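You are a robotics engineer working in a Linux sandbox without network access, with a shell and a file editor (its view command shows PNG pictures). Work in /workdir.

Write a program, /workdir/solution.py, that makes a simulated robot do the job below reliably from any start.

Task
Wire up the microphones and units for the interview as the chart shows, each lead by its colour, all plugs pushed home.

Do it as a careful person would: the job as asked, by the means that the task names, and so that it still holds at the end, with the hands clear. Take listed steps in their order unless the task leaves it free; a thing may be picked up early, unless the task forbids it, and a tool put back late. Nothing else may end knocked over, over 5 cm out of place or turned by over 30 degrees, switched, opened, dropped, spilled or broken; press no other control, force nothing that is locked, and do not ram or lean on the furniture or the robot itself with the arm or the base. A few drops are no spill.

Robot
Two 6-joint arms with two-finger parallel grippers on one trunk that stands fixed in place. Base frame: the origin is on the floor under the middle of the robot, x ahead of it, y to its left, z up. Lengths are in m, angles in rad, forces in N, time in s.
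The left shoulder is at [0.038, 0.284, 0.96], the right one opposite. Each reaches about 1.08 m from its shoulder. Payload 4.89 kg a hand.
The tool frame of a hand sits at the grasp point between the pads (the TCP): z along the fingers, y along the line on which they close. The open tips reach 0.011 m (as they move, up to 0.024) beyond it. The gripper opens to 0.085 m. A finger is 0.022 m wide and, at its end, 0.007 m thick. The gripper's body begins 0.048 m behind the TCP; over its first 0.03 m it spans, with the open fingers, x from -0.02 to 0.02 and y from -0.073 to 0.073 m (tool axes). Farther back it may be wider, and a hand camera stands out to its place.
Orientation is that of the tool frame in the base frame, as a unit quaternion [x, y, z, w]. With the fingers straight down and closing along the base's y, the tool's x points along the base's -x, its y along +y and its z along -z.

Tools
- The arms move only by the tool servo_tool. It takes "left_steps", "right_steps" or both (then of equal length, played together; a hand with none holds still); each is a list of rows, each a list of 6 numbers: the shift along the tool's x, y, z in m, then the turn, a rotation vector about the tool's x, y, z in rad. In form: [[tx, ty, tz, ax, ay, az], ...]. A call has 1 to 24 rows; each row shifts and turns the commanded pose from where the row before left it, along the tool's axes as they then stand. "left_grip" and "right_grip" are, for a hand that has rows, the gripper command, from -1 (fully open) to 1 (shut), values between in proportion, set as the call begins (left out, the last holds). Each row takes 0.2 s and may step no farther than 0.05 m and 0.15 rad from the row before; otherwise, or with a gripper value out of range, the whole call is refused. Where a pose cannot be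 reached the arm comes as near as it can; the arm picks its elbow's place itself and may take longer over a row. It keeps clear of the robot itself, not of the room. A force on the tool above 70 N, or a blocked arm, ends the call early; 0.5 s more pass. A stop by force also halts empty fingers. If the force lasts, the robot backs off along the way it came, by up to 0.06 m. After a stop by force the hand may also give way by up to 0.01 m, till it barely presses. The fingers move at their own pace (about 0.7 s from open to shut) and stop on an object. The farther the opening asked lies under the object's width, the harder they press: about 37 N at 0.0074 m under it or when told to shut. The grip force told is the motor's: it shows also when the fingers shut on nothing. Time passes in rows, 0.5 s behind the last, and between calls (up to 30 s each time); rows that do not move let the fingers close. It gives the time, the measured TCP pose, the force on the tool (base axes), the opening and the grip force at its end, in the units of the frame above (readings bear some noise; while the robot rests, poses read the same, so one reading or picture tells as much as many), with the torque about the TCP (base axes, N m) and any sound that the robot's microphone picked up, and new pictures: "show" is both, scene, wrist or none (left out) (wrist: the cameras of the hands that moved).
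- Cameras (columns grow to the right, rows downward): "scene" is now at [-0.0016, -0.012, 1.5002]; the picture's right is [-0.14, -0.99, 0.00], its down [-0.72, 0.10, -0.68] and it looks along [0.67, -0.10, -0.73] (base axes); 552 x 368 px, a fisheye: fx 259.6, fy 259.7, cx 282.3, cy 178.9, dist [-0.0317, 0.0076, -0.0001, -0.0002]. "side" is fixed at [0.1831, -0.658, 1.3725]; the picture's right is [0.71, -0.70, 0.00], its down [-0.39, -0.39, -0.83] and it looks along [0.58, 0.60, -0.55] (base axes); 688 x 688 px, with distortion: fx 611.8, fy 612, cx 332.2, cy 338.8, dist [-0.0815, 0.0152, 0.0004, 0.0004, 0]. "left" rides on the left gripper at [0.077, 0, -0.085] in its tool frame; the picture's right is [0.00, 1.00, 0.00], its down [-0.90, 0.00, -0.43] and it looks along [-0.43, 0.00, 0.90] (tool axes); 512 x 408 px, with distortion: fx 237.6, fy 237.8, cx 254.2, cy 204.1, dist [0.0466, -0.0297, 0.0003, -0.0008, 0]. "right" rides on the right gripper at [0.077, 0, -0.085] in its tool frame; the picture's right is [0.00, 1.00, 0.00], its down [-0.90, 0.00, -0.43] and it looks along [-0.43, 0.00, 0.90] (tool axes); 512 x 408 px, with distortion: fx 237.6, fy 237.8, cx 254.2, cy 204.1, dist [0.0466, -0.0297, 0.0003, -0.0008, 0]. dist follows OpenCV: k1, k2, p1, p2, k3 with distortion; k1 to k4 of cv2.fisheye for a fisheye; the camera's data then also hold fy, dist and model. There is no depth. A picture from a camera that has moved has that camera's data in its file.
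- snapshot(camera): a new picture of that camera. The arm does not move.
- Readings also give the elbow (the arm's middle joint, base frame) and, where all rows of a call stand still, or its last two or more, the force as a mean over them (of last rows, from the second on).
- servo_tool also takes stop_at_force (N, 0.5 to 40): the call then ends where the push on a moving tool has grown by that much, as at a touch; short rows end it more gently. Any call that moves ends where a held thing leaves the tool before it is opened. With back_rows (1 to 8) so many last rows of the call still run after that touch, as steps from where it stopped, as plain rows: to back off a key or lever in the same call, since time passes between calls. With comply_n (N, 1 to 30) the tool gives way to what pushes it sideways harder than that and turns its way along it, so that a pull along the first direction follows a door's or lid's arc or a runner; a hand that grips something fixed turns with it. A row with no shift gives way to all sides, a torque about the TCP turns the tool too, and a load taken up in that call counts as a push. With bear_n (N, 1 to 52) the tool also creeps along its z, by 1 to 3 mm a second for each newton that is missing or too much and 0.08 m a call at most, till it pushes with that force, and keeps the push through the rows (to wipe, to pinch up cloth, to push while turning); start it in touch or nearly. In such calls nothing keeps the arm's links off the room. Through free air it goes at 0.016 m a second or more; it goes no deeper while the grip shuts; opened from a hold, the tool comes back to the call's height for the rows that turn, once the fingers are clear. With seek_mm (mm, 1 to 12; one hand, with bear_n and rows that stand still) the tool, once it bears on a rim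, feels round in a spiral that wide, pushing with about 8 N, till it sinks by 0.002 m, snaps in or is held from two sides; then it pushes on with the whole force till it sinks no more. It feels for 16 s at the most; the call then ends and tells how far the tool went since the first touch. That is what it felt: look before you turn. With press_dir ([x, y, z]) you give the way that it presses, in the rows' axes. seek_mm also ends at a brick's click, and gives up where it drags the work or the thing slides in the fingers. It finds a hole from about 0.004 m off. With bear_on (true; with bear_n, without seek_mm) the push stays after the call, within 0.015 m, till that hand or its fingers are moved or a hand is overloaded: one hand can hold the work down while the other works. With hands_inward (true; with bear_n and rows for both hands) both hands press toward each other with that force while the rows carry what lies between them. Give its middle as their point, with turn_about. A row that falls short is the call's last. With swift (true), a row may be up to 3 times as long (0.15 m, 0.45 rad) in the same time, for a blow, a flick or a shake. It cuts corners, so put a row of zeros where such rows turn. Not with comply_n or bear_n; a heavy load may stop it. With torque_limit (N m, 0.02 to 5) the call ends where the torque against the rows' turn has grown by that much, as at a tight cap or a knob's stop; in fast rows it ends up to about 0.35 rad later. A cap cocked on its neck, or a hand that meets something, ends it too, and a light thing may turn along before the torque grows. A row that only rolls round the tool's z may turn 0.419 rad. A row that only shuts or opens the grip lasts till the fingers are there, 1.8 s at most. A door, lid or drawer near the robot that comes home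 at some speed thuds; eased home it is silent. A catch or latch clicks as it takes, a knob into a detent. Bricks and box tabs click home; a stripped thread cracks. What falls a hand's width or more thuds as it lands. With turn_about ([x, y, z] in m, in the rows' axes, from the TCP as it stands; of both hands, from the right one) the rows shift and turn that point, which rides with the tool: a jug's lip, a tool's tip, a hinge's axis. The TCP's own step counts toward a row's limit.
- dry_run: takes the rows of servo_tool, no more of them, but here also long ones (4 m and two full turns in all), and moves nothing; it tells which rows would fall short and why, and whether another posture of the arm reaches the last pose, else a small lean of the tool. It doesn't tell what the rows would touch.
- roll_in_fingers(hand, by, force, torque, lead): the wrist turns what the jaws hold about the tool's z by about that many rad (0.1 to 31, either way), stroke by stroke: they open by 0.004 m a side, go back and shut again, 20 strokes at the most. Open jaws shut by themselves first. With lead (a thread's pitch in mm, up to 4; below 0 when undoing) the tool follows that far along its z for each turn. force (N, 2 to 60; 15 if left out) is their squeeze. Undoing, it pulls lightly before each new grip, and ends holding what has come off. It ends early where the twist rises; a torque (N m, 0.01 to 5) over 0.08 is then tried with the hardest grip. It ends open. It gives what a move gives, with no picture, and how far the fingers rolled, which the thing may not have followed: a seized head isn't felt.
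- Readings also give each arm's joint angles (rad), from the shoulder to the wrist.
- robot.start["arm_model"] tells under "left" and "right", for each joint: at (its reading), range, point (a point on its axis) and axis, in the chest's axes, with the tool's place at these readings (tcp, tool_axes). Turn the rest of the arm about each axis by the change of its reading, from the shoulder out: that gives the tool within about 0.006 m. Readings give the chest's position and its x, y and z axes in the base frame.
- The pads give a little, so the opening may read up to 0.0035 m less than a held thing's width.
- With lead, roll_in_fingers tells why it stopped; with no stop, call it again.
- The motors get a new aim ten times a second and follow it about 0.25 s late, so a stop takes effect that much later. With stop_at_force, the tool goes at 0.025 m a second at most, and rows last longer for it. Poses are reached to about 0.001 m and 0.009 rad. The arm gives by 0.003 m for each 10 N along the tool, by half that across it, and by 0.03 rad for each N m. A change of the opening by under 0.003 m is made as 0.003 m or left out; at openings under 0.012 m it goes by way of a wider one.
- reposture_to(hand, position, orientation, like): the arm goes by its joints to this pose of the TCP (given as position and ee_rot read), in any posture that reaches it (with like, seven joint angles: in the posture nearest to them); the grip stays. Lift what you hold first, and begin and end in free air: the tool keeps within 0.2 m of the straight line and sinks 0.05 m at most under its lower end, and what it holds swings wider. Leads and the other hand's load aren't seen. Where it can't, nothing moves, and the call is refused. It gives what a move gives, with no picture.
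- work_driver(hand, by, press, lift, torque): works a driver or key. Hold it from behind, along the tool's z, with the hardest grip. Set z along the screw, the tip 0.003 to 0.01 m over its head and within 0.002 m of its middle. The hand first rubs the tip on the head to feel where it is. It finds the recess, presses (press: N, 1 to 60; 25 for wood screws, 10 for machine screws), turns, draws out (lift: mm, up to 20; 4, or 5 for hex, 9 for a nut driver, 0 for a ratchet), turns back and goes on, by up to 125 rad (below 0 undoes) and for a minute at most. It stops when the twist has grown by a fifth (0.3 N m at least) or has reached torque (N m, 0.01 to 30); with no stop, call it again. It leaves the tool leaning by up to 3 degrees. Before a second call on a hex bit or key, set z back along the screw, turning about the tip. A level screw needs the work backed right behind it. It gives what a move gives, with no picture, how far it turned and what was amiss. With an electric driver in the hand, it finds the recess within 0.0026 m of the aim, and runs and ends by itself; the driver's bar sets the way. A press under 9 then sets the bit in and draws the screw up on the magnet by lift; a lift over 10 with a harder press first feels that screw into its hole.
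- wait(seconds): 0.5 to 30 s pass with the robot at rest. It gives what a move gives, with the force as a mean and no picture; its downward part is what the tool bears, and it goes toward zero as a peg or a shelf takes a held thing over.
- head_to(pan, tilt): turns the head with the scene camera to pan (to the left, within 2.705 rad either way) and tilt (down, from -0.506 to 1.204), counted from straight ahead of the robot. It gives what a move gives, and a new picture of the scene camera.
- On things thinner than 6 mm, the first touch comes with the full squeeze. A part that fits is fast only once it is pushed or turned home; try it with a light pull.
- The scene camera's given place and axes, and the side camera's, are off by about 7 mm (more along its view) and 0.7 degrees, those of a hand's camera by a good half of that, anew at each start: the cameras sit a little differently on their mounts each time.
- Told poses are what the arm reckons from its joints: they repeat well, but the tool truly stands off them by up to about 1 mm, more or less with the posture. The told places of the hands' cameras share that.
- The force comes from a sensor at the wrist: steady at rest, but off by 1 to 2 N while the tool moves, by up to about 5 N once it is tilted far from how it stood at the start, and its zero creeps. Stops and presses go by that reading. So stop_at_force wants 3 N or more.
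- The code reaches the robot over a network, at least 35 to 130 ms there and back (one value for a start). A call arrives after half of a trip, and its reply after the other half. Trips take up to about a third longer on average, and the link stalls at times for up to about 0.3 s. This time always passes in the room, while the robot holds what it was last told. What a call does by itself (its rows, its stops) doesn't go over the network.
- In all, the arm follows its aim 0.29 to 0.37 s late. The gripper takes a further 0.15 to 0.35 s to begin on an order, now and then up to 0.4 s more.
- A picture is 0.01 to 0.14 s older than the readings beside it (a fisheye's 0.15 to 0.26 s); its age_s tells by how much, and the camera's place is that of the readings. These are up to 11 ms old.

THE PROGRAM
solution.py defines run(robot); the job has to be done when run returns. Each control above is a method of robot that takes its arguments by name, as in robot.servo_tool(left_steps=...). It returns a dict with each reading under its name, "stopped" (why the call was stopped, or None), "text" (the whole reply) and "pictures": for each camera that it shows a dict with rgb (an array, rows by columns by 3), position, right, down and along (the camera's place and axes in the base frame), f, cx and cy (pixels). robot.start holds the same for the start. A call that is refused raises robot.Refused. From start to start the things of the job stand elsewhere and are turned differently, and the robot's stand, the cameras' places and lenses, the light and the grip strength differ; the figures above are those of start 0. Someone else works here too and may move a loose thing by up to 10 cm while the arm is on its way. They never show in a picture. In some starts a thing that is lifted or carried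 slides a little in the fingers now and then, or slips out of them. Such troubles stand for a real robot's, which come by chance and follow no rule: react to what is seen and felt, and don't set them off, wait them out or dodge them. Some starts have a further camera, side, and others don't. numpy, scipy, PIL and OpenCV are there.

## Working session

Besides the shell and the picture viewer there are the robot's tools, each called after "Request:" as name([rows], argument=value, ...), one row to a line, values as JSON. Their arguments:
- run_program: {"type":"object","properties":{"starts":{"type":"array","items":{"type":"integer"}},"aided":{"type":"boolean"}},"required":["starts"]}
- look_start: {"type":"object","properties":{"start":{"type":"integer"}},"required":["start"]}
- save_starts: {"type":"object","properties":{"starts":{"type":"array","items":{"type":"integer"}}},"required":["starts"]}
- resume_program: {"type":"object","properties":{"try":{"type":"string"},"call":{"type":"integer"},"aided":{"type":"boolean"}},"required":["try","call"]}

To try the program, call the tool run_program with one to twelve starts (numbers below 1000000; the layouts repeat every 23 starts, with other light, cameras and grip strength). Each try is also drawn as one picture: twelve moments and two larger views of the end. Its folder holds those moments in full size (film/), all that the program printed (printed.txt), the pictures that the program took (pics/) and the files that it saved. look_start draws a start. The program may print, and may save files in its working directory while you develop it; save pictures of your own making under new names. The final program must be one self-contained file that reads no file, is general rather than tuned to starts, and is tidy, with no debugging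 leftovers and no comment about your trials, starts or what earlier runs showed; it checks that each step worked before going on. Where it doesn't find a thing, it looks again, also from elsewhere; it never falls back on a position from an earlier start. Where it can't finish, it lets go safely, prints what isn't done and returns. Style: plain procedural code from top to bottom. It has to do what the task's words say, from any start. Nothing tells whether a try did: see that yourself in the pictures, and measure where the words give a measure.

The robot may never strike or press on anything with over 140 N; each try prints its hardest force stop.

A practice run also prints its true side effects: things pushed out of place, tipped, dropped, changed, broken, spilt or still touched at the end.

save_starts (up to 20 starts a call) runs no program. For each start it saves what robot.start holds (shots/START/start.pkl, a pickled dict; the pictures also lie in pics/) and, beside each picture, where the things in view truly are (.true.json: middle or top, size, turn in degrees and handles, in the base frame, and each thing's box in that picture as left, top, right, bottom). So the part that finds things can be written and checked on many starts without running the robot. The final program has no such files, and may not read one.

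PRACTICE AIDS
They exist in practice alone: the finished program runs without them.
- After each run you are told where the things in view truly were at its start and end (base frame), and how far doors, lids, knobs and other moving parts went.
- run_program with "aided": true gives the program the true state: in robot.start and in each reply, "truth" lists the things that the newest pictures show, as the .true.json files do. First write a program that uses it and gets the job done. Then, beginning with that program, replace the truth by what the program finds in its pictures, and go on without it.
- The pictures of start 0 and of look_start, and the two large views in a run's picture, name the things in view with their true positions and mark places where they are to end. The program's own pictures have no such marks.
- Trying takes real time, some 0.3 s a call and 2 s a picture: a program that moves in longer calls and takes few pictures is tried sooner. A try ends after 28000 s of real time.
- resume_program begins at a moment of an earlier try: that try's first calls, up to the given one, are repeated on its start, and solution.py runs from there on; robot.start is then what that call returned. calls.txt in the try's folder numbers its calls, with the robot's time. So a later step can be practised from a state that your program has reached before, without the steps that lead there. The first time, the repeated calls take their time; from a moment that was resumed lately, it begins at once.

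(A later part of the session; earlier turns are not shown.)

```bash
cd /workdir && ls runs | tail -15 && for s in 0 2; do echo "=== $s"; grep -n "" runs/011_start$s/notes.txt | sed -n '/--- orange/,$p' | cut -c1-260; done
```

```text
010_start5
010_start6
010_start7
011_start0
011_start1
011_start14
011_start16
011_start2
011_start20
011_start22
011_start3
011_start5
011_start7
011_start8
011_start9
=== 0
123:[225 462s] --- orange [('link', 'IN'), ('recorder', 'OUT')]
124:[227 466s] plugs ['jack [ 0.637 -0.228  0.748] yaw 83 dip -0 flat 1.03', 'jack [ 0.671 -0.232  0.748] yaw 83 dip -0 flat 1.02']
125:[229 475s] close look (([ 0.2,  0.4, -0. ]), 'jack [ 0.671 -0.232  0.748] yaw 83 dip -0 flat 1.08')
126:[229 475s] plan ('link', 'IN') lean 45 roll 0 depth 6.1 gap 23.8 cost 0.00 0.35
127:[232 482s] touch -0.3 [-0.1 -0.1  6.8]
128:[235 485s] grip 0.0141 [ 0.5 -0.5  1.4]
129:[238 492s] in hand [-0.9 -0.3  0.6  1.8] 0.88
130:[238 492s] socket ('link', 'IN') yaw 0 [0.2 0.5 0. ] 0.94
131:[240 496s] try 0 0 depth 5.9 [ 1.1 -1.2 -0.2]
132:[241 497s] push 12 height 15.1 [ 1.1 -1.   5.3] False
133:[242 498s] push 13 height 11.0 [-1.4 -0.8 13.4] False
134:[243 500s] push 15 height 9.3 [-0.6 -0.4 21.4] False
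135:[244 501s] push 18 height 3.1 [-1.6  0.2 17.9] False
136:[245 503s] push 21 height -1.3 [-1.8  1.7 26.9] True
137:[248 507s] --- orange [('recorder', 'OUT')]
138:[250 511s] plugs ['jack [ 0.963 -0.463  0.744] yaw 157 dip 79 AIR 0.69']
139:[252 520s] close look None
140:[252 520s] --- orange [('recorder', 'OUT')]
141:[254 528s] plugs ['jack [ 0.725 -0.361  0.748] yaw 130 dip -0 flat 1.09']
142:[256 536s] close look (([-0. ,  0.6,  0. ]), 'jack [ 0.725 -0.361  0.748] yaw 130 dip -0 flat 1.08')
143:[256 536s] plan ('recorder', 'OUT') lean 45 roll 0 depth 6.1 gap 23.8 cost 0.00 1.14
144:[260 544s] touch -0.5 [-1.4  0.7  7.1]
145:[263 548s] grip 0.0141 [-0.8  0.2  1.1]
146:[266 556s] in hand [-1.   0.1 -0.5  1.6] 1.07
147:[266 556s] socket ('recorder', 'OUT') yaw 60 [-0.4 -0.5  0. ] 0.95
148:[268 559s] try 0 0 depth 6.4 [ 0.5 -0.8  0.6]
149:[269 561s] push 12 height 13.4 [-4.2  0.   7.4] False
150:[270 562s] push 13 height 10.1 [-5.7  0.4 18.3] False
151:[271 564s] push 15 height 4.6 [-8.8  0.7 17.7] False
152:[272 565s] push 18 height -1.0 [-11.    1.2  23.4] True
153:[275 570s] --- purple [('mixer', 'RETURN'), ('link', 'RETURN')]
154:[277 574s] plugs ['jack [0.649 0.025 0.748] yaw 71 dip -0 flat 1.10', 'jack [0.682 0.013 0.748] yaw 70 dip -0 flat 0.87']
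155:[279 582s] FELL SHORT True []
156:[281 584s] close look (([-0.2, -1.5, -7.8]), 'jack [0.682 0.012 0.74 ] yaw 57 dip 15 AIR 0.64')
157:[281 584s] plan ('mixer', 'RETURN') lean 45 roll 0 depth 5.2 gap 23.8 cost 0.15 0.5
158:[283 589s] FELL SHORT False ['stops so far: 1, the hardest at 78 N', 'stopped in row 5 (right hand): the force on the tool passed its limit at 78 N (the readings are from after the stop); the commanded pose is now the measured one']
159:[285 591s] --- purple [('mixer', 'RETURN'), ('link', 'RETURN')]
160:[289 601s] plugs ['jack [0.649 0.021 0.744] yaw 74 dip 29 AIR 0.84', 'jack [0.678 0.023 0.747] yaw 64 dip 28 AIR 0.81']
161:[291 610s] close look (([-11.2,   9.9,   6.5]), 'jack [0.667 0.033 0.754] yaw 71 dip -3 AIR 0.85')
162:[291 610s] plan ('mixer', 'RETURN') lean 45 roll 0 depth 9.0 gap 23.8 cost 1.16 1.51
163:[294 617s] FELL SHORT False ['stops so far: 2, the hardest at 80 N', 'stopped in row 3 (right hand): the force on the tool passed its limit at 80 N (the readings are from after the stop); the commanded pose is now the measured one']
164:[294 617s] touch None [1.2 0.4 9.8]
165:[295 619s] FELL SHORT False ['stops so far: 3, the hardest at 81 N', 'stopped in row 6 (right hand): the force on the tool passed its limit at 81 N (the readings are from after the stop); the commanded pose is now the measured one']
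166:[297 622s] --- purple [('mixer', 'RETURN'), ('link', 'RETURN')]
167:[298 626s] FELL SHORT True ['stops so far: 3, the hardest at 81 N']
168:[305 638s] plugs ['jack [0.663 0.025 0.748] yaw 66 dip -0 flat 0.84', 'jack [0.635 0.028 0.748] yaw 72 dip -0 flat 0.82']
169:[307 648s] close look (([0.9, 0.6, 0. ]), 'jack [0.636 0.028 0.748] yaw 71 dip -0 flat 1.10')
170:[307 648s] plan ('mixer', 'RETURN') lean 45 roll 0 depth 6.1 gap 23.8 cost 0.35 0.71
171:[310 656s] touch 2.4 [-0.5  0.   7.5]
172:[313 659s] grip 0.0136 [ 1.4 -0.4  1.5]
173:[316 667s] in hand [-1.2 -0.8  0.2  2.5] 1.0
174:[316 667s] socket ('mixer', 'RETURN') yaw 0 [0.8 0.9 0. ] 0.95
175:[318 670s] try 0 0 depth 6.3 [ 0.4 -1.1  0.8]
176:[319 672s] push 12 height 15.2 [ 1.4 -1.   7. ] False
177:[320 674s] push 13 height 11.3 [ 0.  -0.3 13.4] False
178:[321 675s] push 15 height 9.7 [-0.2 -0.3 20.4] False
179:[322 676s] push 18 height 2.4 [ 1.   0.1 16.1] False
180:[323 678s] push 21 height -1.0 [-1.6 -1.1 26.8] True
181:[326 682s] --- purple [('link', 'RETURN')]
182:[328 686s] plugs ['jack [ 0.686 -0.007  0.748] yaw 55 dip -0 flat 1.08']
183:[330 693s] close look (([-0.1,  0.6,  0. ]), 'jack [ 0.686 -0.006  0.748] yaw 56 dip -0 flat 1.10')
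184:[330 693s] plan ('link', 'RETURN') lean 45 roll 0 depth 6.1 gap 23.8 cost 0.00 1.14
185:[335 703s] touch -0.3 [ 0.9 -0.4  5.2]
186:[338 707s] grip 0.0141 [ 1.3 -1.   0.6]
187:[341 716s] FELL SHORT True ['stops so far: 3, the hardest at 81 N']
188:[344 719s] in hand [-1.1 -0.4 -0.   0.1] 0.82
189:[344 719s] socket ('link', 'RETURN') yaw 75 [-1.2 -3.1  0. ] 0.16
190:[346 726s] in hand [ 0.3  0.3  1.  -0.6] 0.96
191:[346 726s] socket ('link', 'RETURN') yaw -90 [-2.9  6.1  0. ] 0.26
192:[348 730s] in hand [ 0.1  0.  -0.2  0.6] 0.91
193:[348 730s] socket ('link', 'RETURN') yaw -60 [ 3.1 -1.6  0. ] 0.19
194:[348 730s] resting [0.654 0.014 0.748] 90 0.44
195:[356 749s] box again link [ 0.9   -0.431  0.   ] [ 0.25   0.911 -0.42  -0.035] [[0.474, 1.003, -0.322, -0.209], [0.25, 1.02, -0.506, 0.698]]
196:[356 749s] --- purple [('link', 'RETURN')]
197:[358 754s] plugs ['jack [0.655 0.014 0.748] yaw 84 dip -0 flat 1.08']
198:[360 761s] close look (([0.4, 0.1, 0. ]), 'jack [0.656 0.014 0.748] yaw 84 dip -0 flat 1.09')
199:[360 761s] plan ('link', 'RETURN') lean 45 roll 0 depth 6.1 gap 23.8 cost 0.00 1.14
200:[364 769s] touch -0.5 [ 0.2 -0.1  5. ]
201:[367 772s] grip 0.0141 [0.4 0.  1.1]
202:[371 782s] in hand [-1.  -0.2 -0.2  1.4] 0.86
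203:[371 782s] socket ('link', 'RETURN') yaw 75 [-3.1  6.5  0. ] 0.28
204:[373 785s] try 0 0 depth 5.8 [ 0.9 -0.3  1.1]
205:[374 787s] push 12 height 11.0 [ 0.7 -0.1  1.4] False
206:[375 788s] push 13 height -2.2 [1.  0.1 1. ] False
207:[376 790s] push 15 height -14.3 [-0.4  0.   6.9] False
208:[378 792s] in hand [ 0.2 -0.2  0.6 -0. ] 0.84
209:[382 798s] cone 0.0 [0.7 0.1 0.9]
210:[383 800s] push 15 height -11.3 [ 1.  -0.4  1.5] False
211:[386 804s] --- purple [('link', 'RETURN')]
212:[388 810s] plugs ['jack [ 0.894 -0.153  0.771] yaw 164 dip 71 AIR 0.82']
213:[390 817s] close look None
214:[390 817s] --- purple [('link', 'RETURN')]
215:[392 824s] plugs ['jack [ 0.925 -0.429  0.748] yaw -20 dip 0 flat 1.17']
216:[394 832s] close look (([-0.9,  0.5, -0. ]), 'jack [ 0.924 -0.429  0.748] yaw -19 dip 0 flat 1.03')
217:[394 832s] PINCH ('cord [ 0.843 -0.387  0.743] yaw -55 dip 0 flat 0.00', 'lean 40 roll 0 depth 1.3 gap 18.5 flip cost 0.14')
218:[398 844s] touch -0.3 [-0.3 -0.8  4.6]
219:[401 847s] grip 0.0033 [-0.2 -0.3  0. ]
220:[402 849s] resting [ 0.729 -0.367  0.748] 270 0.74
221:[405 855s] FELL SHORT False ['stops so far: 4, the hardest at 88 N', 'stopped in row 10 (right hand): the force on the tool passed its limit at 88 N (the readings are from after the stop); the commanded pose is now the measured one']
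222:[407 859s] --- purple [('link', 'RETURN')]
223:[409 864s] plugs ['jack [ 0.775 -0.344  0.748] yaw -41 dip 0 flat 1.09']
224:[411 872s] close look (([-0.1, -0.2,  0. ]), 'jack [ 0.775 -0.344  0.748] yaw -41 dip 0 flat 1.10')
225:[411 872s] plan ('link', 'RETURN') lean 45 roll 0 depth 6.1 gap 23.8 cost 0.00 1.14
226:[414 879s] touch 2.7 [ 0.5  2.5 10.6]
227:[417 882s] grip 0.0136 [1.3 3.1 4.2]
228:[420 890s] in hand [ 1.4 -0.2  0.3  0.9] 0.83
229:[420 890s] socket ('link', 'RETURN') yaw 75 [-0.9  0.7  0. ] 0.33
230:[422 893s] try 0 0 depth 6.3 [1.2 0.3 0.9]
231:[423 895s] push 12 height 11.1 [0.9 0.  1.1] False
232:[424 896s] push 13 height -2.3 [0.9 0.  0.9] False
233:[425 898s] push 15 height -14.2 [-0.8 -0.5  7. ] False
234:[427 900s] in hand [ 0.1 -0.1  1.5  0.3] 0.84
235:[431 906s] cone 0.0 [ 1.  -0.2  0.8]
236:[432 908s] push 15 height -12.1 [ 0.6 -0.2  1.2] False
237:[435 912s] --- purple [('link', 'RETURN')]
238:[437 917s] plugs ['jack [ 0.939 -0.422  0.748] yaw -101 dip 0 flat 1.03']
239:[439 922s] close look (([-0.9, -0.4, -0. ]), 'jack [ 0.938 -0.422  0.748] yaw -101 dip 0 flat 1.07')
240:[439 922s] PINCH None
=== 2
132:[245 495s] --- orange [('link', 'IN'), ('recorder', 'OUT')]
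133:[247 499s] plugs ['jack [ 0.686 -0.284  0.748] yaw 88 dip -0 flat 0.98', 'jack [ 0.651 -0.283  0.748] yaw 88 dip -5 AIR 1.00']
134:[249 508s] close look (([-0.7,  0.3,  0. ]), 'jack [ 0.685 -0.284  0.748] yaw 90 dip -0 flat 1.07')
135:[249 508s] plan ('link', 'IN') lean 45 roll 0 depth 6.1 gap 23.8 cost 0.00 0.35
136:[253 516s] touch -1.3 [-1.2  1.4  4.6]
137:[256 520s] grip 0.0141 [ 0.3  1.  -0.9]
138:[259 527s] in hand [-1.5 -0.5  0.7  2.2] 0.74
139:[259 527s] socket ('link', 'IN') yaw 0 [0.3 0.3 0. ] 0.91
140:[261 530s] try 0 0 depth 6.2 [-2.4  0.8  0.4]
141:[262 532s] push 12 height 14.1 [-2.4  1.6  7. ] False
142:[263 533s] push 13 height 10.8 [-4.7  1.8 16.3] False
143:[264 534s] push 15 height 5.2 [-3.1  1.8 17. ] False
144:[265 536s] push 18 height 0.3 [-1.3  3.9 21.8] True
145:[268 541s] --- orange [('recorder', 'OUT')]
146:[270 545s] plugs ['jack [ 0.996 -0.494  0.759] yaw -22 dip -48 AIR 0.67']
147:[272 553s] close look None
148:[272 553s] --- orange [('recorder', 'OUT')]
149:[274 557s] plugs ['jack [ 0.732 -0.389  0.748] yaw 134 dip -0 flat 1.11']
150:[276 566s] close look (([-0.2,  0.1,  0. ]), 'jack [ 0.732 -0.389  0.748] yaw 134 dip -0 flat 1.01')
151:[276 566s] plan ('recorder', 'OUT') lean 45 roll 0 depth 6.1 gap 23.8 cost 0.00 1.14
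152:[280 573s] touch -1.2 [1.5 1.3 1.9]
153:[283 577s] grip 0.0141 [ 1.6  0.6 -1.7]
154:[286 586s] in hand [-1.9 -0.2 -0.1  0.9] 0.66
155:[286 586s] socket ('recorder', 'OUT') yaw 75 [ 0.5 -2.   0. ] 0.9
156:[288 589s] try 0 0 depth 6.7 [-0.7  0.8 -1.4]
157:[289 591s] push 12 height 12.9 [-2.4  1.2  5. ] False
158:[290 592s] push 13 height 6.6 [-5.   0.9 10.8] False
159:[291 594s] push 15 height 0.1 [-8.5  2.  15.2] True
160:[294 598s] --- purple [('mixer', 'RETURN'), ('link', 'RETURN')]
161:[296 603s] plugs ['jack [ 0.703 -0.027  0.748] yaw 93 dip -0 flat 1.10', 'jack [ 0.738 -0.025  0.748] yaw 93 dip -0 flat 1.09']
162:[298 611s] close look (([-0.6,  0.1, -0. ]), 'jack [ 0.703 -0.027  0.748] yaw 95 dip -0 flat 1.09')
163:[298 611s] plan ('mixer', 'RETURN') lean 45 roll 0 depth 6.1 gap 23.8 cost 0.00 0.35
164:[302 620s] touch -1.3 [-0.3  0.7  1.3]
165:[305 624s] grip 0.0141 [-0.5  0.5 -1.4]
166:[308 631s] in hand [-1.4 -0.3  0.5  1.7] 0.87
167:[308 631s] socket ('mixer', 'RETURN') yaw 0 [-1.2  0.3  0. ] 0.9
168:[310 634s] try 0 0 depth 5.6 [-2.4  1.   0.8]
169:[311 636s] push 12 height 13.0 [-2.2  1.5  5.4] False
170:[312 638s] push 13 height 5.7 [-2.7  1.1  8.9] False
171:[313 639s] push 15 height 0.4 [-3.5  2.6 16.2] True
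172:[316 643s] --- purple [('link', 'RETURN')]
173:[318 647s] plugs ['jack [ 0.758 -0.023  0.748] yaw 91 dip -0 flat 1.01']
174:[320 652s] close look (([-0.1,  0.2, -0. ]), 'jack [ 0.758 -0.022  0.748] yaw 91 dip -0 flat 1.09')
175:[320 652s] PINCH None
```

View /workdir/runs/011_start2/film.png

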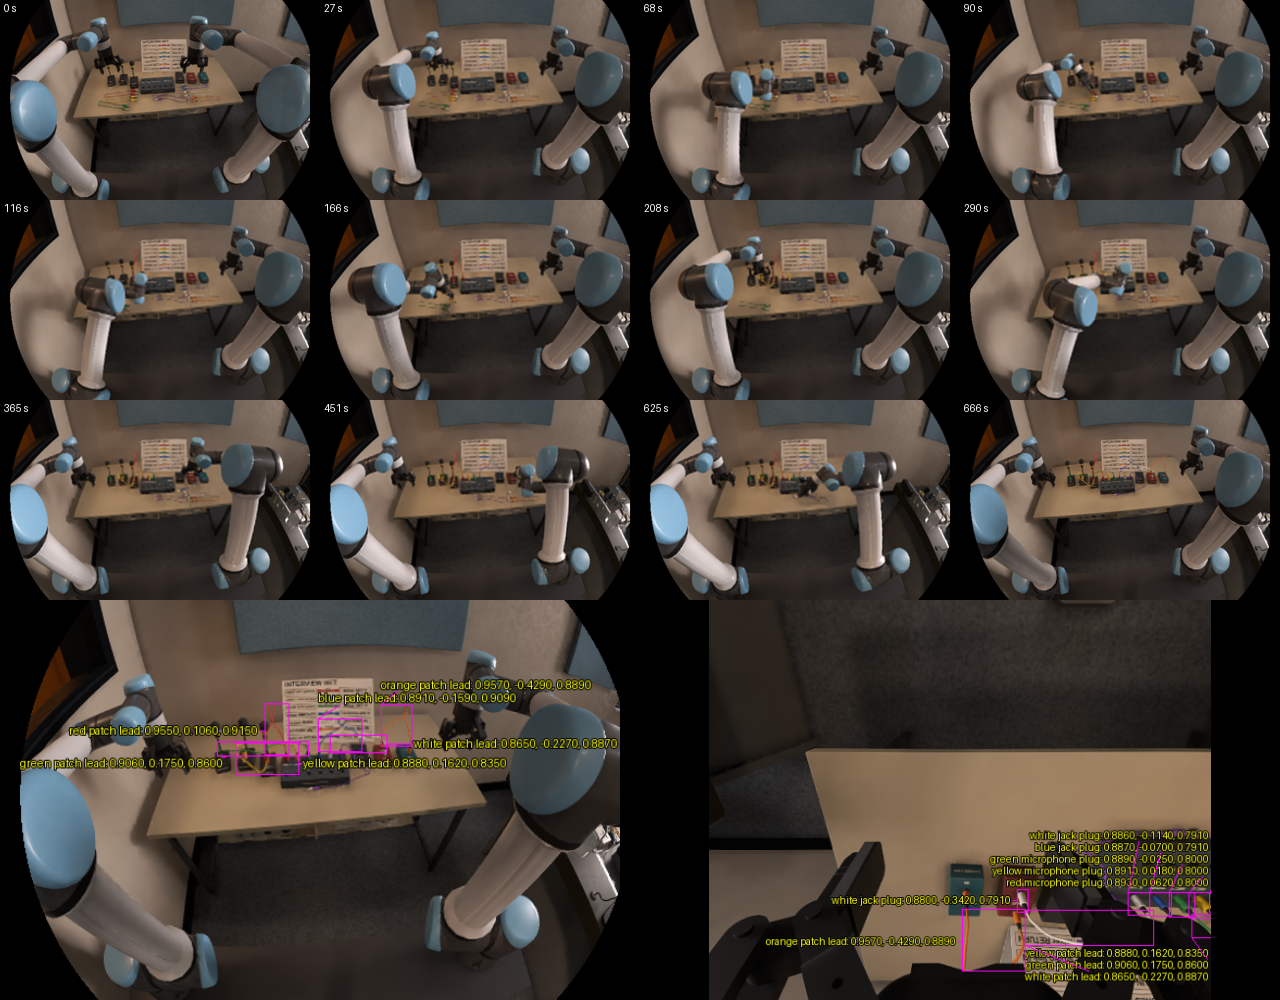

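```bash
cd /workdir && for s in 3 5 7; do echo "=== $s"; grep -n "" runs/011_start$s/notes.txt | sed -n '/--- purple/,$p' | cut -c1-240 | head -34; done
```

```text
=== 3
165:[303 592s] --- purple [('mixer', 'RETURN'), ('link', 'RETURN')]
166:[304 592s] HEARD thud, thud
167:[305 595s] HEARD pop
168:[311 611s] FELL SHORT True []
169:[313 612s] plugs ['jack [ 1.076 -0.094  0.759] yaw -49 dip 27 AIR 0.72', 'jack [1.077 0.003 0.759] yaw 40 dip 30 AIR 0.70']
170:[314 615s] FELL SHORT True []
171:[317 617s] FELL SHORT True []
172:[319 618s] close look None
173:[319 618s] --- purple [('mixer', 'RETURN'), ('link', 'RETURN')]
174:[321 622s] plugs ['jack [ 1.075 -0.093  0.76 ] yaw -46 dip 29 AIR 0.69', 'jack [1.075 0.004 0.76 ] yaw 46 dip 29 AIR 0.68']
175:[322 626s] FELL SHORT True []
176:[325 628s] FELL SHORT True []
177:[327 629s] close look None
178:[327 629s] --- purple [('mixer', 'RETURN'), ('link', 'RETURN')]
179:[329 633s] plugs ['jack [1.073 0.004 0.762] yaw 45 dip 29 AIR 0.70', 'jack [ 1.073 -0.092  0.762] yaw -41 dip 31 AIR 0.69']
180:[330 636s] FELL SHORT True []
181:[333 638s] FELL SHORT True []
182:[335 640s] close look None
183:[335 640s] --- purple [('mixer', 'RETURN'), ('link', 'RETURN')]
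184:[337 644s] plugs ['jack [1.072 0.004 0.762] yaw 45 dip 29 AIR 0.69', 'jack [ 1.072 -0.093  0.762] yaw -47 dip 30 AIR 0.68']
185:[338 646s] FELL SHORT True []
186:[341 648s] FELL SHORT True []
187:[343 649s] close look None
188:[343 649s] --- purple [('mixer', 'RETURN'), ('link', 'RETURN')]
189:[345 653s] plugs ['jack [ 1.076 -0.093  0.759] yaw -45 dip 29 AIR 0.70', 'jack [1.075 0.004 0.76 ] yaw 45 dip 28 AIR 0.69']
190:[346 655s] FELL SHORT True []
191:[349 657s] FELL SHORT True []
192:[351 658s] close look None
193:[351 658s] --- purple [('mixer', 'RETURN'), ('link', 'RETURN')]
194:[353 662s] plugs ['jack [ 1.074 -0.092  0.761] yaw -41 dip 31 AIR 0.70', 'jack [1.074 0.004 0.761] yaw 45 dip 29 AIR 0.69']
195:[354 664s] FELL SHORT True []
196:[357 666s] FELL SHORT True []
197:[359 667s] close look None
198:[359 667s] --- purple [('mixer', 'RETURN'), ('link', 'RETURN')]
=== 5
174:[309 604s] --- purple [('mixer', 'RETURN'), ('link', 'RETURN')]
175:[310 608s] FELL SHORT True []
176:[317 621s] plugs ['jack [0.644 0.112 0.738] yaw 77 dip 24 AIR 0.64']
177:[318 625s] FELL SHORT True ['hardest press of base, trunk or arm so far: 68 N', 'stops so far: 1', 'stopped in row 13 (right hand): the arm was blocked (forearm on something outside); the commanded pose is now the measured one']
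178:[321 629s] FELL SHORT True ['hardest press of base, trunk or arm so far: 68 N', 'stops so far: 2, the hardest at 93 N', 'stopped in row 4 (right hand): the force on the tool passed its limit at 93 N (the readings are from after the stop
179:[323 630s] close look (([ 2.2, -5.6,  9.9]), 'jack [0.646 0.106 0.748] yaw 67 dip -0 flat 1.11')
180:[323 630s] plan ('mixer', 'RETURN') lean 45 roll 0 depth 6.1 gap 23.8 cost 0.00 0.35
181:[326 640s] touch 10.6 [-22.6  36.1  30. ]
182:[328 642s] --- purple [('mixer', 'RETURN'), ('link', 'RETURN')]
183:[329 646s] FELL SHORT True ['hardest press of base, trunk or arm so far: 68 N', 'stops so far: 2, the hardest at 93 N']
184:[334 654s] plugs ['jack [ 0.584 -0.007  0.792] yaw -119 dip 37 AIR 0.69', 'jack [ 0.595 -0.019  0.822] yaw -93 dip -12 AIR 0.69']
185:[335 659s] FELL SHORT True ['hardest press of base, trunk or arm so far: 68 N', 'stops so far: 2, the hardest at 93 N']
186:[338 664s] close look None
187:[338 664s] --- purple [('mixer', 'RETURN'), ('link', 'RETURN')]
188:[339 664s] HEARD thud, thud
189:[341 672s] FELL SHORT True ['hardest press of base, trunk or arm so far: 68 N', 'stops so far: 2, the hardest at 93 N']
190:[346 679s] FELL SHORT True ['hardest press of base, trunk or arm so far: 68 N', 'stops so far: 2, the hardest at 93 N']
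191:[352 689s] FELL SHORT True ['hardest press of base, trunk or arm so far: 68 N', 'stops so far: 2, the hardest at 93 N']
192:[354 690s] plugs ['jack [1.072 0.05  0.762] yaw 47 dip 29 AIR 0.67', 'jack [ 1.067 -0.045  0.76 ] yaw -36 dip 36 AIR 0.65']
193:[355 694s] FELL SHORT True ['hardest press of base, trunk or arm so far: 68 N', 'stops so far: 2, the hardest at 93 N']
194:[358 696s] FELL SHORT True ['hardest press of base, trunk or arm so far: 68 N', 'stops so far: 2, the hardest at 93 N']
195:[360 697s] close look None
196:[360 697s] --- purple [('mixer', 'RETURN'), ('link', 'RETURN')]
197:[362 700s] FELL SHORT True ['hardest press of base, trunk or arm so far: 68 N', 'stops so far: 2, the hardest at 93 N']
198:[364 701s] plugs ['jack [1.077 0.05  0.759] yaw 47 dip 28 AIR 0.68', 'jack [ 1.068 -0.045  0.761] yaw -35 dip 33 AIR 0.66']
199:[365 704s] FELL SHORT True ['hardest press of base, trunk or arm so far: 68 N', 'stops so far: 2, the hardest at 93 N']
200:[368 706s] FELL SHORT True ['hardest press of base, trunk or arm so far: 68 N', 'stops so far: 2, the hardest at 93 N']
201:[370 708s] close look None
202:[370 708s] --- purple [('mixer', 'RETURN'), ('link', 'RETURN')]
203:[372 711s] FELL SHORT True ['hardest press of base, trunk or arm so far: 68 N', 'stops so far: 2, the hardest at 93 N']
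204:[374 712s] plugs ['jack [1.076 0.05  0.76 ] yaw 45 dip 27 AIR 0.69', 'jack [ 1.071 -0.048  0.758] yaw -46 dip 31 AIR 0.68']
205:[375 715s] FELL SHORT True ['hardest press of base, trunk or arm so far: 68 N', 'stops so far: 2, the hardest at 93 N']
206:[378 718s] FELL SHORT True ['hardest press of base, trunk or arm so far: 68 N', 'stops so far: 2, the hardest at 93 N']
207:[380 719s] close look None
=== 7
154:[281 559s] --- purple [('mixer', 'RETURN'), ('link', 'RETURN')]
155:[282 562s] FELL SHORT True []
156:[285 565s] plugs ['jack [ 0.596 -0.135  0.783] yaw -74 dip 67 AIR 0.68', 'jack [0.674 0.047 0.748] yaw 78 dip -0 flat 0.64']
157:[286 570s] FELL SHORT True []
158:[289 575s] close look None
159:[289 575s] --- purple [('mixer', 'RETURN'), ('link', 'RETURN')]
160:[290 579s] FELL SHORT True []
161:[296 586s] HEARD thud, thud
162:[297 588s] HEARD pop, thud
163:[301 599s] FELL SHORT True []
164:[303 600s] plugs ['jack [1.078 0.034 0.759] yaw 50 dip 28 AIR 0.72', 'jack [ 1.082 -0.063  0.761] yaw -38 dip 29 AIR 0.70']
165:[304 603s] FELL SHORT True []
166:[307 605s] FELL SHORT True []
167:[309 606s] close look None
168:[309 606s] --- purple [('mixer', 'RETURN'), ('link', 'RETURN')]
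169:[311 610s] FELL SHORT True []
170:[313 611s] plugs ['jack [1.08  0.033 0.758] yaw 46 dip 29 AIR 0.72', 'jack [ 1.084 -0.064  0.759] yaw -42 dip 29 AIR 0.69']
171:[314 615s] FELL SHORT True []
172:[317 617s] FELL SHORT True []
173:[319 618s] close look None
174:[319 618s] --- purple [('mixer', 'RETURN'), ('link', 'RETURN')]
175:[321 622s] FELL SHORT True []
176:[323 622s] plugs ['jack [1.076 0.033 0.761] yaw 46 dip 28 AIR 0.70', 'jack [ 1.082 -0.063  0.761] yaw -40 dip 28 AIR 0.69']
177:[324 626s] FELL SHORT True []
178:[327 628s] FELL SHORT True []
179:[329 629s] close look None
180:[329 629s] --- purple [('mixer', 'RETURN'), ('link', 'RETURN')]
181:[331 633s] FELL SHORT True []
182:[333 634s] plugs ['jack [1.077 0.033 0.761] yaw 46 dip 28 AIR 0.71', 'jack [ 1.082 -0.063  0.762] yaw -41 dip 28 AIR 0.69']
183:[334 636s] FELL SHORT True []
184:[337 639s] FELL SHORT True []
185:[339 640s] close look None
186:[339 640s] --- purple [('mixer', 'RETURN'), ('link', 'RETURN')]
187:[341 643s] FELL SHORT True []
```

```bash
cd /workdir && for s in 14; do echo "=== $s"; grep -n "" runs/011_start$s/notes.txt | sed -n '/--- blue/,$p' | cut -c1-220 | head -150; done
```

```text
=== 14
80:[153 304s] --- blue [('amp', 'IN'), ('mixer', 'PHONES')]
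81:[155 310s] plugs ['jack [ 0.801 -0.291  0.749] yaw 107 dip -4 AIR 1.07', 'jack [ 0.834 -0.282  0.75 ] yaw 106 dip -0 flat 1.03']
82:[157 320s] close look (([ 0.1, -0.2,  0. ]), 'jack [ 0.835 -0.282  0.75 ] yaw 106 dip -0 flat 1.09')
83:[157 320s] plan ('amp', 'IN') lean 45 roll 0 depth 6.1 gap 23.8 cost 0.86 1.21
84:[161 329s] touch -1.4 [-2.5  1.7  6.3]
85:[164 333s] grip 0.014 [-1.2  1.1  0.9]
86:[167 339s] in hand [-1.4 -0.4 -0.3  0.8] 0.86
87:[167 339s] socket ('amp', 'IN') yaw 0 [ 0.4 -0.5  0. ] 0.86
88:[169 343s] try 0 0 depth 6.1 [-0.7 -1.3  0.5]
89:[170 344s] push 12 height 14.5 [-1.  -1.7  6.3] False
90:[171 346s] push 13 height 12.0 [-2.6 -1.3 17.2] False
91:[172 347s] push 15 height 10.8 [-2.8  0.  22.6] False
92:[173 348s] push 18 height 3.7 [-2.5  0.2 18. ] False
93:[174 350s] push 21 height 0.8 [-5.   0.  29.4] True
94:[177 354s] --- blue [('mixer', 'PHONES')]
95:[179 358s] plugs ['jack [ 0.789 -0.278  0.75 ] yaw 122 dip -0 flat 1.02']
96:[181 368s] close look (([ 0.3, -0.3,  0. ]), 'jack [ 0.79  -0.278  0.75 ] yaw 122 dip -0 flat 1.07')
97:[181 368s] plan ('mixer', 'PHONES') lean 38 roll 0 depth 6.2 gap 23.8 cost 0.10 0.76
98:[184 375s] touch -1.3 [-1.6  2.2  6.6]
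99:[187 378s] grip 0.014 [-0.7  1.6  0.9]
100:[190 385s] in hand [-0.6 -0.7 -0.2  1.6] 1.0
101:[190 385s] socket ('mixer', 'PHONES') yaw 0 [-0.3 -0.1  0. ] 0.93
102:[192 389s] try 0 0 depth 5.5 [ 0.1 -1.1  0.9]
103:[193 390s] push 12 height 14.2 [-0.6 -0.6  5.9] False
104:[194 392s] push 13 height 11.8 [-2.  -0.2 16.6] False
105:[195 393s] push 15 height 5.1 [ 0.1  0.  13.6] False
106:[196 395s] push 18 height 1.0 [-2.3 -0.1 21.1] True
107:[199 399s] --- white [('recorder', 'IN'), ('mixer', 'MAIN')]
108:[201 403s] plugs ['jack [ 0.728 -0.181  0.75 ] yaw 96 dip -0 flat 1.08', 'jack [ 0.763 -0.178  0.75 ] yaw 96 dip -0 flat 1.08']
109:[203 412s] close look (([1. , 0.2, 0. ]), 'jack [ 0.764 -0.178  0.75 ] yaw 96 dip -0 flat 1.04')
110:[203 412s] plan ('recorder', 'IN') lean 45 roll -7 depth 3.9 gap 23.8 cost 0.71 1.06
111:[206 419s] touch -1.8 [-2.6  0.5  6.3]
112:[209 423s] grip 0.0137 [-1.1  0.3  1. ]
113:[212 430s] in hand [-1.   0.2  0.   0.4] 0.87
114:[212 430s] socket ('recorder', 'IN') yaw 0 [ 0.  -0.4  0. ] 0.93
115:[214 433s] try 0 0 depth 6.0 [ 0.  -1.6  0.6]
116:[215 435s] push 12 height 13.2 [-0.6 -1.4  5.7] False
117:[216 436s] push 13 height 7.6 [-1.8 -0.9 12.8] False
118:[217 438s] push 15 height 0.7 [-1.7 -1.2 14.1] True
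119:[220 442s] --- white [('mixer', 'MAIN')]
120:[222 446s] plugs ['jack [ 0.771 -0.29   0.75 ] yaw 118 dip 6 AIR 0.93']
121:[224 455s] close look (([ 0.5, -0.5, -1. ]), 'jack [ 0.771 -0.29   0.749] yaw 117 dip 8 AIR 1.04')
122:[224 455s] plan ('mixer', 'MAIN') lean 45 roll 0 depth 9.0 gap 23.8 cost 0.00 0.35
123:[227 462s] touch -1.3 [-1.4  1.5  6.2]
124:[230 466s] grip 0.0137 [-0.5  1.2  0.6]
125:[233 474s] in hand [-0.5  0.2  0.3  0.3] 1.06
126:[233 474s] socket ('mixer', 'MAIN') yaw 0 [-0.8  0.   0. ] 0.93
127:[235 477s] try 0 0 depth 6.3 [-0.8 -1.9  0.4]
128:[236 478s] push 12 height 14.8 [-1.6 -2.3  7.3] False
129:[237 480s] push 13 height 11.7 [-6.8 -2.7 16.9] False
130:[238 481s] push 15 height 11.1 [-6.5 -3.3 23. ] False
131:[239 482s] push 18 height 4.9 [-6.7 -3.8 19.7] False
132:[240 484s] push 21 height 0.1 [-7.6 -4.  26.7] True
133:[243 488s] --- orange [('link', 'IN'), ('recorder', 'OUT')]
134:[245 492s] plugs ['jack [ 0.654 -0.287  0.75 ] yaw 103 dip -0 flat 1.07', 'jack [ 0.687 -0.279  0.75 ] yaw 105 dip -0 flat 1.07']
135:[247 501s] close look (([0.2, 0.3, 0. ]), 'jack [ 0.687 -0.279  0.75 ] yaw 105 dip -0 flat 1.09')
136:[247 501s] plan ('link', 'IN') lean 45 roll 0 depth 6.1 gap 23.8 cost 0.00 0.35
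137:[250 509s] touch -1.6 [-2.8  2.4  9. ]
138:[253 513s] grip 0.014 [-1.2  0.8  1.8]
139:[256 520s] in hand [-1.2 -0.6  0.3  1.1] 0.75
140:[256 520s] socket ('link', 'IN') yaw 0 [-0.1 -0.5  0. ] 0.94
141:[258 523s] try 0 0 depth 6.0 [-0.1 -1.1  0.3]
142:[259 524s] push 12 height 13.8 [-0.6 -1.4  5.4] False
143:[260 526s] push 13 height 8.9 [-1.7 -0.7 13.8] False
144:[261 527s] push 15 height 2.8 [-1.8  1.4 15.1] False
145:[262 529s] push 18 height 0.7 [-3.5  2.3 26.1] True
146:[265 533s] --- orange [('recorder', 'OUT')]
147:[269 541s] plugs ['jack [ 0.955 -0.54   0.73 ] yaw 138 dip 48 AIR 0.71']
148:[271 550s] close look None
149:[271 550s] --- orange [('recorder', 'OUT')]
150:[273 557s] plugs ['jack [ 0.764 -0.423  0.75 ] yaw 128 dip -0 flat 1.29']
151:[275 564s] close look (([-1.4, -0.7,  0. ]), 'jack [ 0.762 -0.424  0.75 ] yaw 133 dip -0 flat 1.06')
152:[275 564s] plan ('recorder', 'OUT') lean 45 roll 0 depth 6.1 gap 23.8 cost 0.00 1.14
153:[278 571s] touch -1.4 [-1.   2.1  6.4]
154:[281 575s] grip 0.014 [-0.4  1.5  0.6]
155:[284 582s] in hand [-0.7 -0.2  1.1  0.8] 0.81
156:[284 582s] socket ('recorder', 'OUT') yaw -75 [ 0.2 -0.1  0. ] 0.96
157:[286 585s] try 0 0 depth 6.2 [ 1.2 -1.3 -0.7]
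158:[287 587s] push 12 height 13.8 [ 0.5 -1.3  3.2] False
159:[288 588s] push 13 height 6.8 [-0.5 -1.7  9. ] False
160:[289 590s] push 15 height 0.8 [-1.5 -2.  14.5] True
161:[292 594s] --- purple [('mixer', 'RETURN'), ('link', 'RETURN')]
162:[294 599s] plugs ['jack [0.715 0.009 0.75 ] yaw 73 dip -0 flat 1.11', 'jack [ 0.748 -0.001  0.75 ] yaw 73 dip -0 flat 1.10']
163:[295 604s] FELL SHORT True []
164:[298 608s] FELL SHORT True []
165:[300 610s] close look (([-7.5,  1.9, -0. ]), 'jack [0.741 0.    0.75 ] yaw 81 dip -0 flat 1.10')
166:[300 610s] plan ('mixer', 'RETURN') lean 45 roll 0 depth 6.1 gap 23.8 cost 0.00 0.35
167:[303 616s] FELL SHORT False ['stops so far: 1, the hardest at 78 N', 'stopped in row 4 (right hand): the force on the tool passed its limit at 78 N (the readings are from after the stop); the commanded pose is now th
168:[303 616s] touch None [-3.1  1.3  1.6]
169:[304 618s] FELL SHORT False ['stops so far: 2, the hardest at 78 N', 'stopped in row 6 (right hand): the force on the tool passed its limit at 76 N (the readings are from after the stop); the commanded pose is now th
170:[306 621s] --- purple [('mixer', 'RETURN'), ('link', 'RETURN')]
171:[307 625s] FELL SHORT True ['stops so far: 2, the hardest at 78 N']
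172:[312 632s] FELL SHORT True ['stops so far: 2, the hardest at 78 N']
173:[314 634s] plugs ['jack [0.662 0.028 0.75 ] yaw 80 dip -0 flat 0.77', 'jack [ 0.616 -0.161  0.732] yaw -120 dip 69 AIR 0.63']
174:[316 642s] close look (([-0.1,  0.8, -0. ]), 'jack [0.662 0.029 0.75 ] yaw 82 dip -0 flat 0.91')
175:[316 642s] plan ('mixer', 'RETURN') lean 45 roll 0 depth 6.1 gap 23.8 cost 0.00 0.35
176:[319 650s] FELL SHORT False ['stops so far: 3, the hardest at 88 N', 'stopped in row 4 (right hand): the force on the tool passed its limit at 88 N (the readings are from after the stop); the commanded pose is now th
177:[319 650s] touch None [-5.2  2.2  0.9]
178:[322 655s] grip 0.0281 [16.5 13.1 57.7]
179:[324 658s] FELL SHORT False ['stops so far: 3, the hardest at 88 N', 'stopped in row 3 (right hand): the held thing left the tool; the commanded pose is now the measured one']
180:[324 658s] --- purple [('mixer', 'RETURN'), ('link', 'RETURN')]
181:[330 673s] plugs ['jack [0.661 0.029 0.75 ] yaw 83 dip -0 flat 0.85']
182:[332 682s] close look (([0.6, 0.1, 0. ]), 'jack [0.662 0.029 0.75 ] yaw 83 dip -0 flat 0.92')
183:[332 682s] plan ('mixer', 'RETURN') lean 45 roll 0 depth 6.1 gap 23.8 cost 0.00 2.35
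184:[335 689s] FELL SHORT False ['stops so far: 4, the hardest at 88 N', 'stopped in row 4 (right hand): the force on the tool passed its limit at 76 N (the readings are from after the stop); the commanded pose is now th
185:[335 689s] touch None [-5.2  0.6  5.1]
186:[336 691s] FELL SHORT False ['stops so far: 5, the hardest at 88 N', 'stopped in row 6 (right hand): the force on the tool passed its limit at 73 N (the readings are from after the stop); the commanded pose is now th
187:[338 693s] --- purple [('mixer', 'RETURN'), ('link', 'RETURN')]
188:[340 699s] plugs ['jack [0.661 0.03  0.75 ] yaw 84 dip -0 flat 0.88', 'jack [0.677 0.035 0.75 ] yaw 82 dip -0 flat 0.64']
189:[342 707s] close look (([0.7, 0.3, 0. ]), 'jack [0.678 0.036 0.75 ] yaw 81 dip -0 flat 0.85')
190:[342 707s] plan ('mixer', 'RETURN') lean 45 roll 0 depth 6.1 gap 23.8 cost 0.87 1.23
191:[345 713s] FELL SHORT False ['stops so far: 6, the hardest at 88 N', 'stopped in row 3 (right hand): the force on the tool passed its limit at 78 N (the readings are from after the stop); the commanded pose is now th
192:[345 713s] touch None [-3.2  0.   5. ]
193:[346 715s] FELL SHORT False ['stops so far: 7, the hardest at 88 N', 'stopped in row 7 (right hand): the force on the tool passed its limit at 79 N (the readings are from after the stop); the commanded pose is now th
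194:[348 718s] --- purple [('mixer', 'RETURN'), ('link', 'RETURN')]
195:[350 724s] plugs ['jack [0.662 0.029 0.75 ] yaw 82 dip -0 flat 0.85', 'jack [0.678 0.035 0.75 ] yaw 83 dip -0 flat 0.65']
196:[352 732s] close look (([-0.4,  0.3,  0. ]), 'jack [0.678 0.036 0.75 ] yaw 81 dip -0 flat 0.86')
197:[352 732s] plan ('mixer', 'RETURN') lean 45 roll 0 depth 6.1 gap 23.8 cost 0.94 3.3
198:[355 738s] FELL SHORT False ['stops so far: 8, the hardest at 88 N', 'stopped in row 3 (right hand): the force on the tool passed its limit at 82 N (the readings are from after the stop); the commanded pose is now th
199:[355 738s] touch None [-2.1 -0.4  5.9]
200:[356 740s] FELL SHORT False ['stops so far: 9, the hardest at 88 N', 'stopped in row 7 (right hand): the force on the tool passed its limit at 80 N (the readings are from after the stop); the commanded pose is now th
201:[358 742s] --- purple [('mixer', 'RETURN'), ('link', 'RETURN')]
202:[360 748s] plugs ['jack [0.661 0.029 0.75 ] yaw 84 dip -0 flat 0.87', 'jack [0.677 0.036 0.75 ] yaw 83 dip -0 flat 0.67']
203:[362 754s] close look (([ 0.5, -0.1, -0. ]), 'jack [0.661 0.029 0.75 ] yaw 83 dip -0 flat 0.93')
204:[362 754s] PINCH ('cord [ 0.656 -0.009  0.75 ] yaw 82 dip -6 AIR 0.00', 'lean 0 roll 0 depth 3.1 gap 18.5 flip cost 0.00')
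205:[365 765s] FELL SHORT False ['stops so far: 10, the hardest at 107 N', 'stopped in row 5 (right hand): the force on the tool passed its limit at 107 N (the readings are from after the stop); the commanded pose is now
206:[365 765s] touch None [-19.6  -0.6  -3.4]
207:[368 774s] grip 0.0212 [-5.  -6.3 26.7]
208:[371 778s] --- purple [('mixer', 'RETURN'), ('link', 'RETURN')]
209:[372 781s] FELL SHORT True ['stops so far: 10, the hardest at 107 N']
210:[377 788s] plugs ['jack [0.677 0.031 0.771] yaw 81 dip -32 AIR 0.83', 'jack [ 0.622 -0.192  0.736] yaw -114 dip 67 AIR 0.63']
211:[379 797s] close look None
212:[379 797s] --- purple [('mixer', 'RETURN'), ('link', 'RETURN')]
213:[381 802s] plugs ['jack [0.662 0.029 0.75 ] yaw 83 dip -0 flat 0.85', 'jack [0.673 0.035 0.75 ] yaw 104 dip -0 flat 0.64']
214:[383 809s] close look (([ 0.5, -0.1, -0. ]), 'jack [0.662 0.029 0.75 ] yaw 83 dip -0 flat 0.92')
215:[383 809s] PINCH ('cord [ 0.654 -0.025  0.745] yaw 80 dip -0 flat 0.00', 'lean 0 roll 0 depth 1.4 gap 18.5 flip cost 0.13')
216:[386 820s] touch 3.0 [-4.  -2.5 15. ]
217:[388 822s] --- purple [('mixer', 'RETURN'), ('link', 'RETURN')]
218:[390 828s] plugs ['jack [ 0.671 -0.043  0.742] yaw -99 dip 10 AIR 0.65', 'jack [0.653 0.012 0.794] yaw 22 dip 66 AIR 0.64']
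219:[392 836s] close look None
220:[392 836s] --- purple [('mixer', 'RETURN'), ('link', 'RETURN')]
221:[394 842s] plugs ['jack [0.679 0.035 0.75 ] yaw 82 dip -0 flat 0.83', 'jack [ 0.667 -0.042  0.75 ] yaw -105 dip 0 flat 0.64']
222:[396 850s] close look None
223:[396 850s] --- purple [('mixer', 'RETURN'), ('link', 'RETURN')]
224:[400 860s] plugs ['jack [0.661 0.029 0.75 ] yaw 83 dip -0 flat 0.77', 'jack [0.676 0.032 0.766] yaw 87 dip -47 AIR 0.71']
225:[402 866s] close look (([1.2, 0.1, 0. ]), 'jack [0.663 0.029 0.75 ] yaw 83 dip -0 flat 0.91')
226:[402 866s] PINCH ('cord [ 0.653 -0.039  0.745] yaw 75 dip -0 flat 0.00', 'lean 0 roll 0 depth 1.4 gap 18.5 flip cost 0.13')
227:[405 878s] touch 3.3 [-1.4  0.6 13.3]
228:[407 880s] --- purple [('mixer', 'RETURN'), ('link', 'RETURN')]
229:[409 885s] plugs ['jack [ 0.667 -0.043  0.75 ] yaw -103 dip 0 flat 0.63', 'jack [0.657 0.03  0.741] yaw 113 dip -7 AIR 0.62']
```

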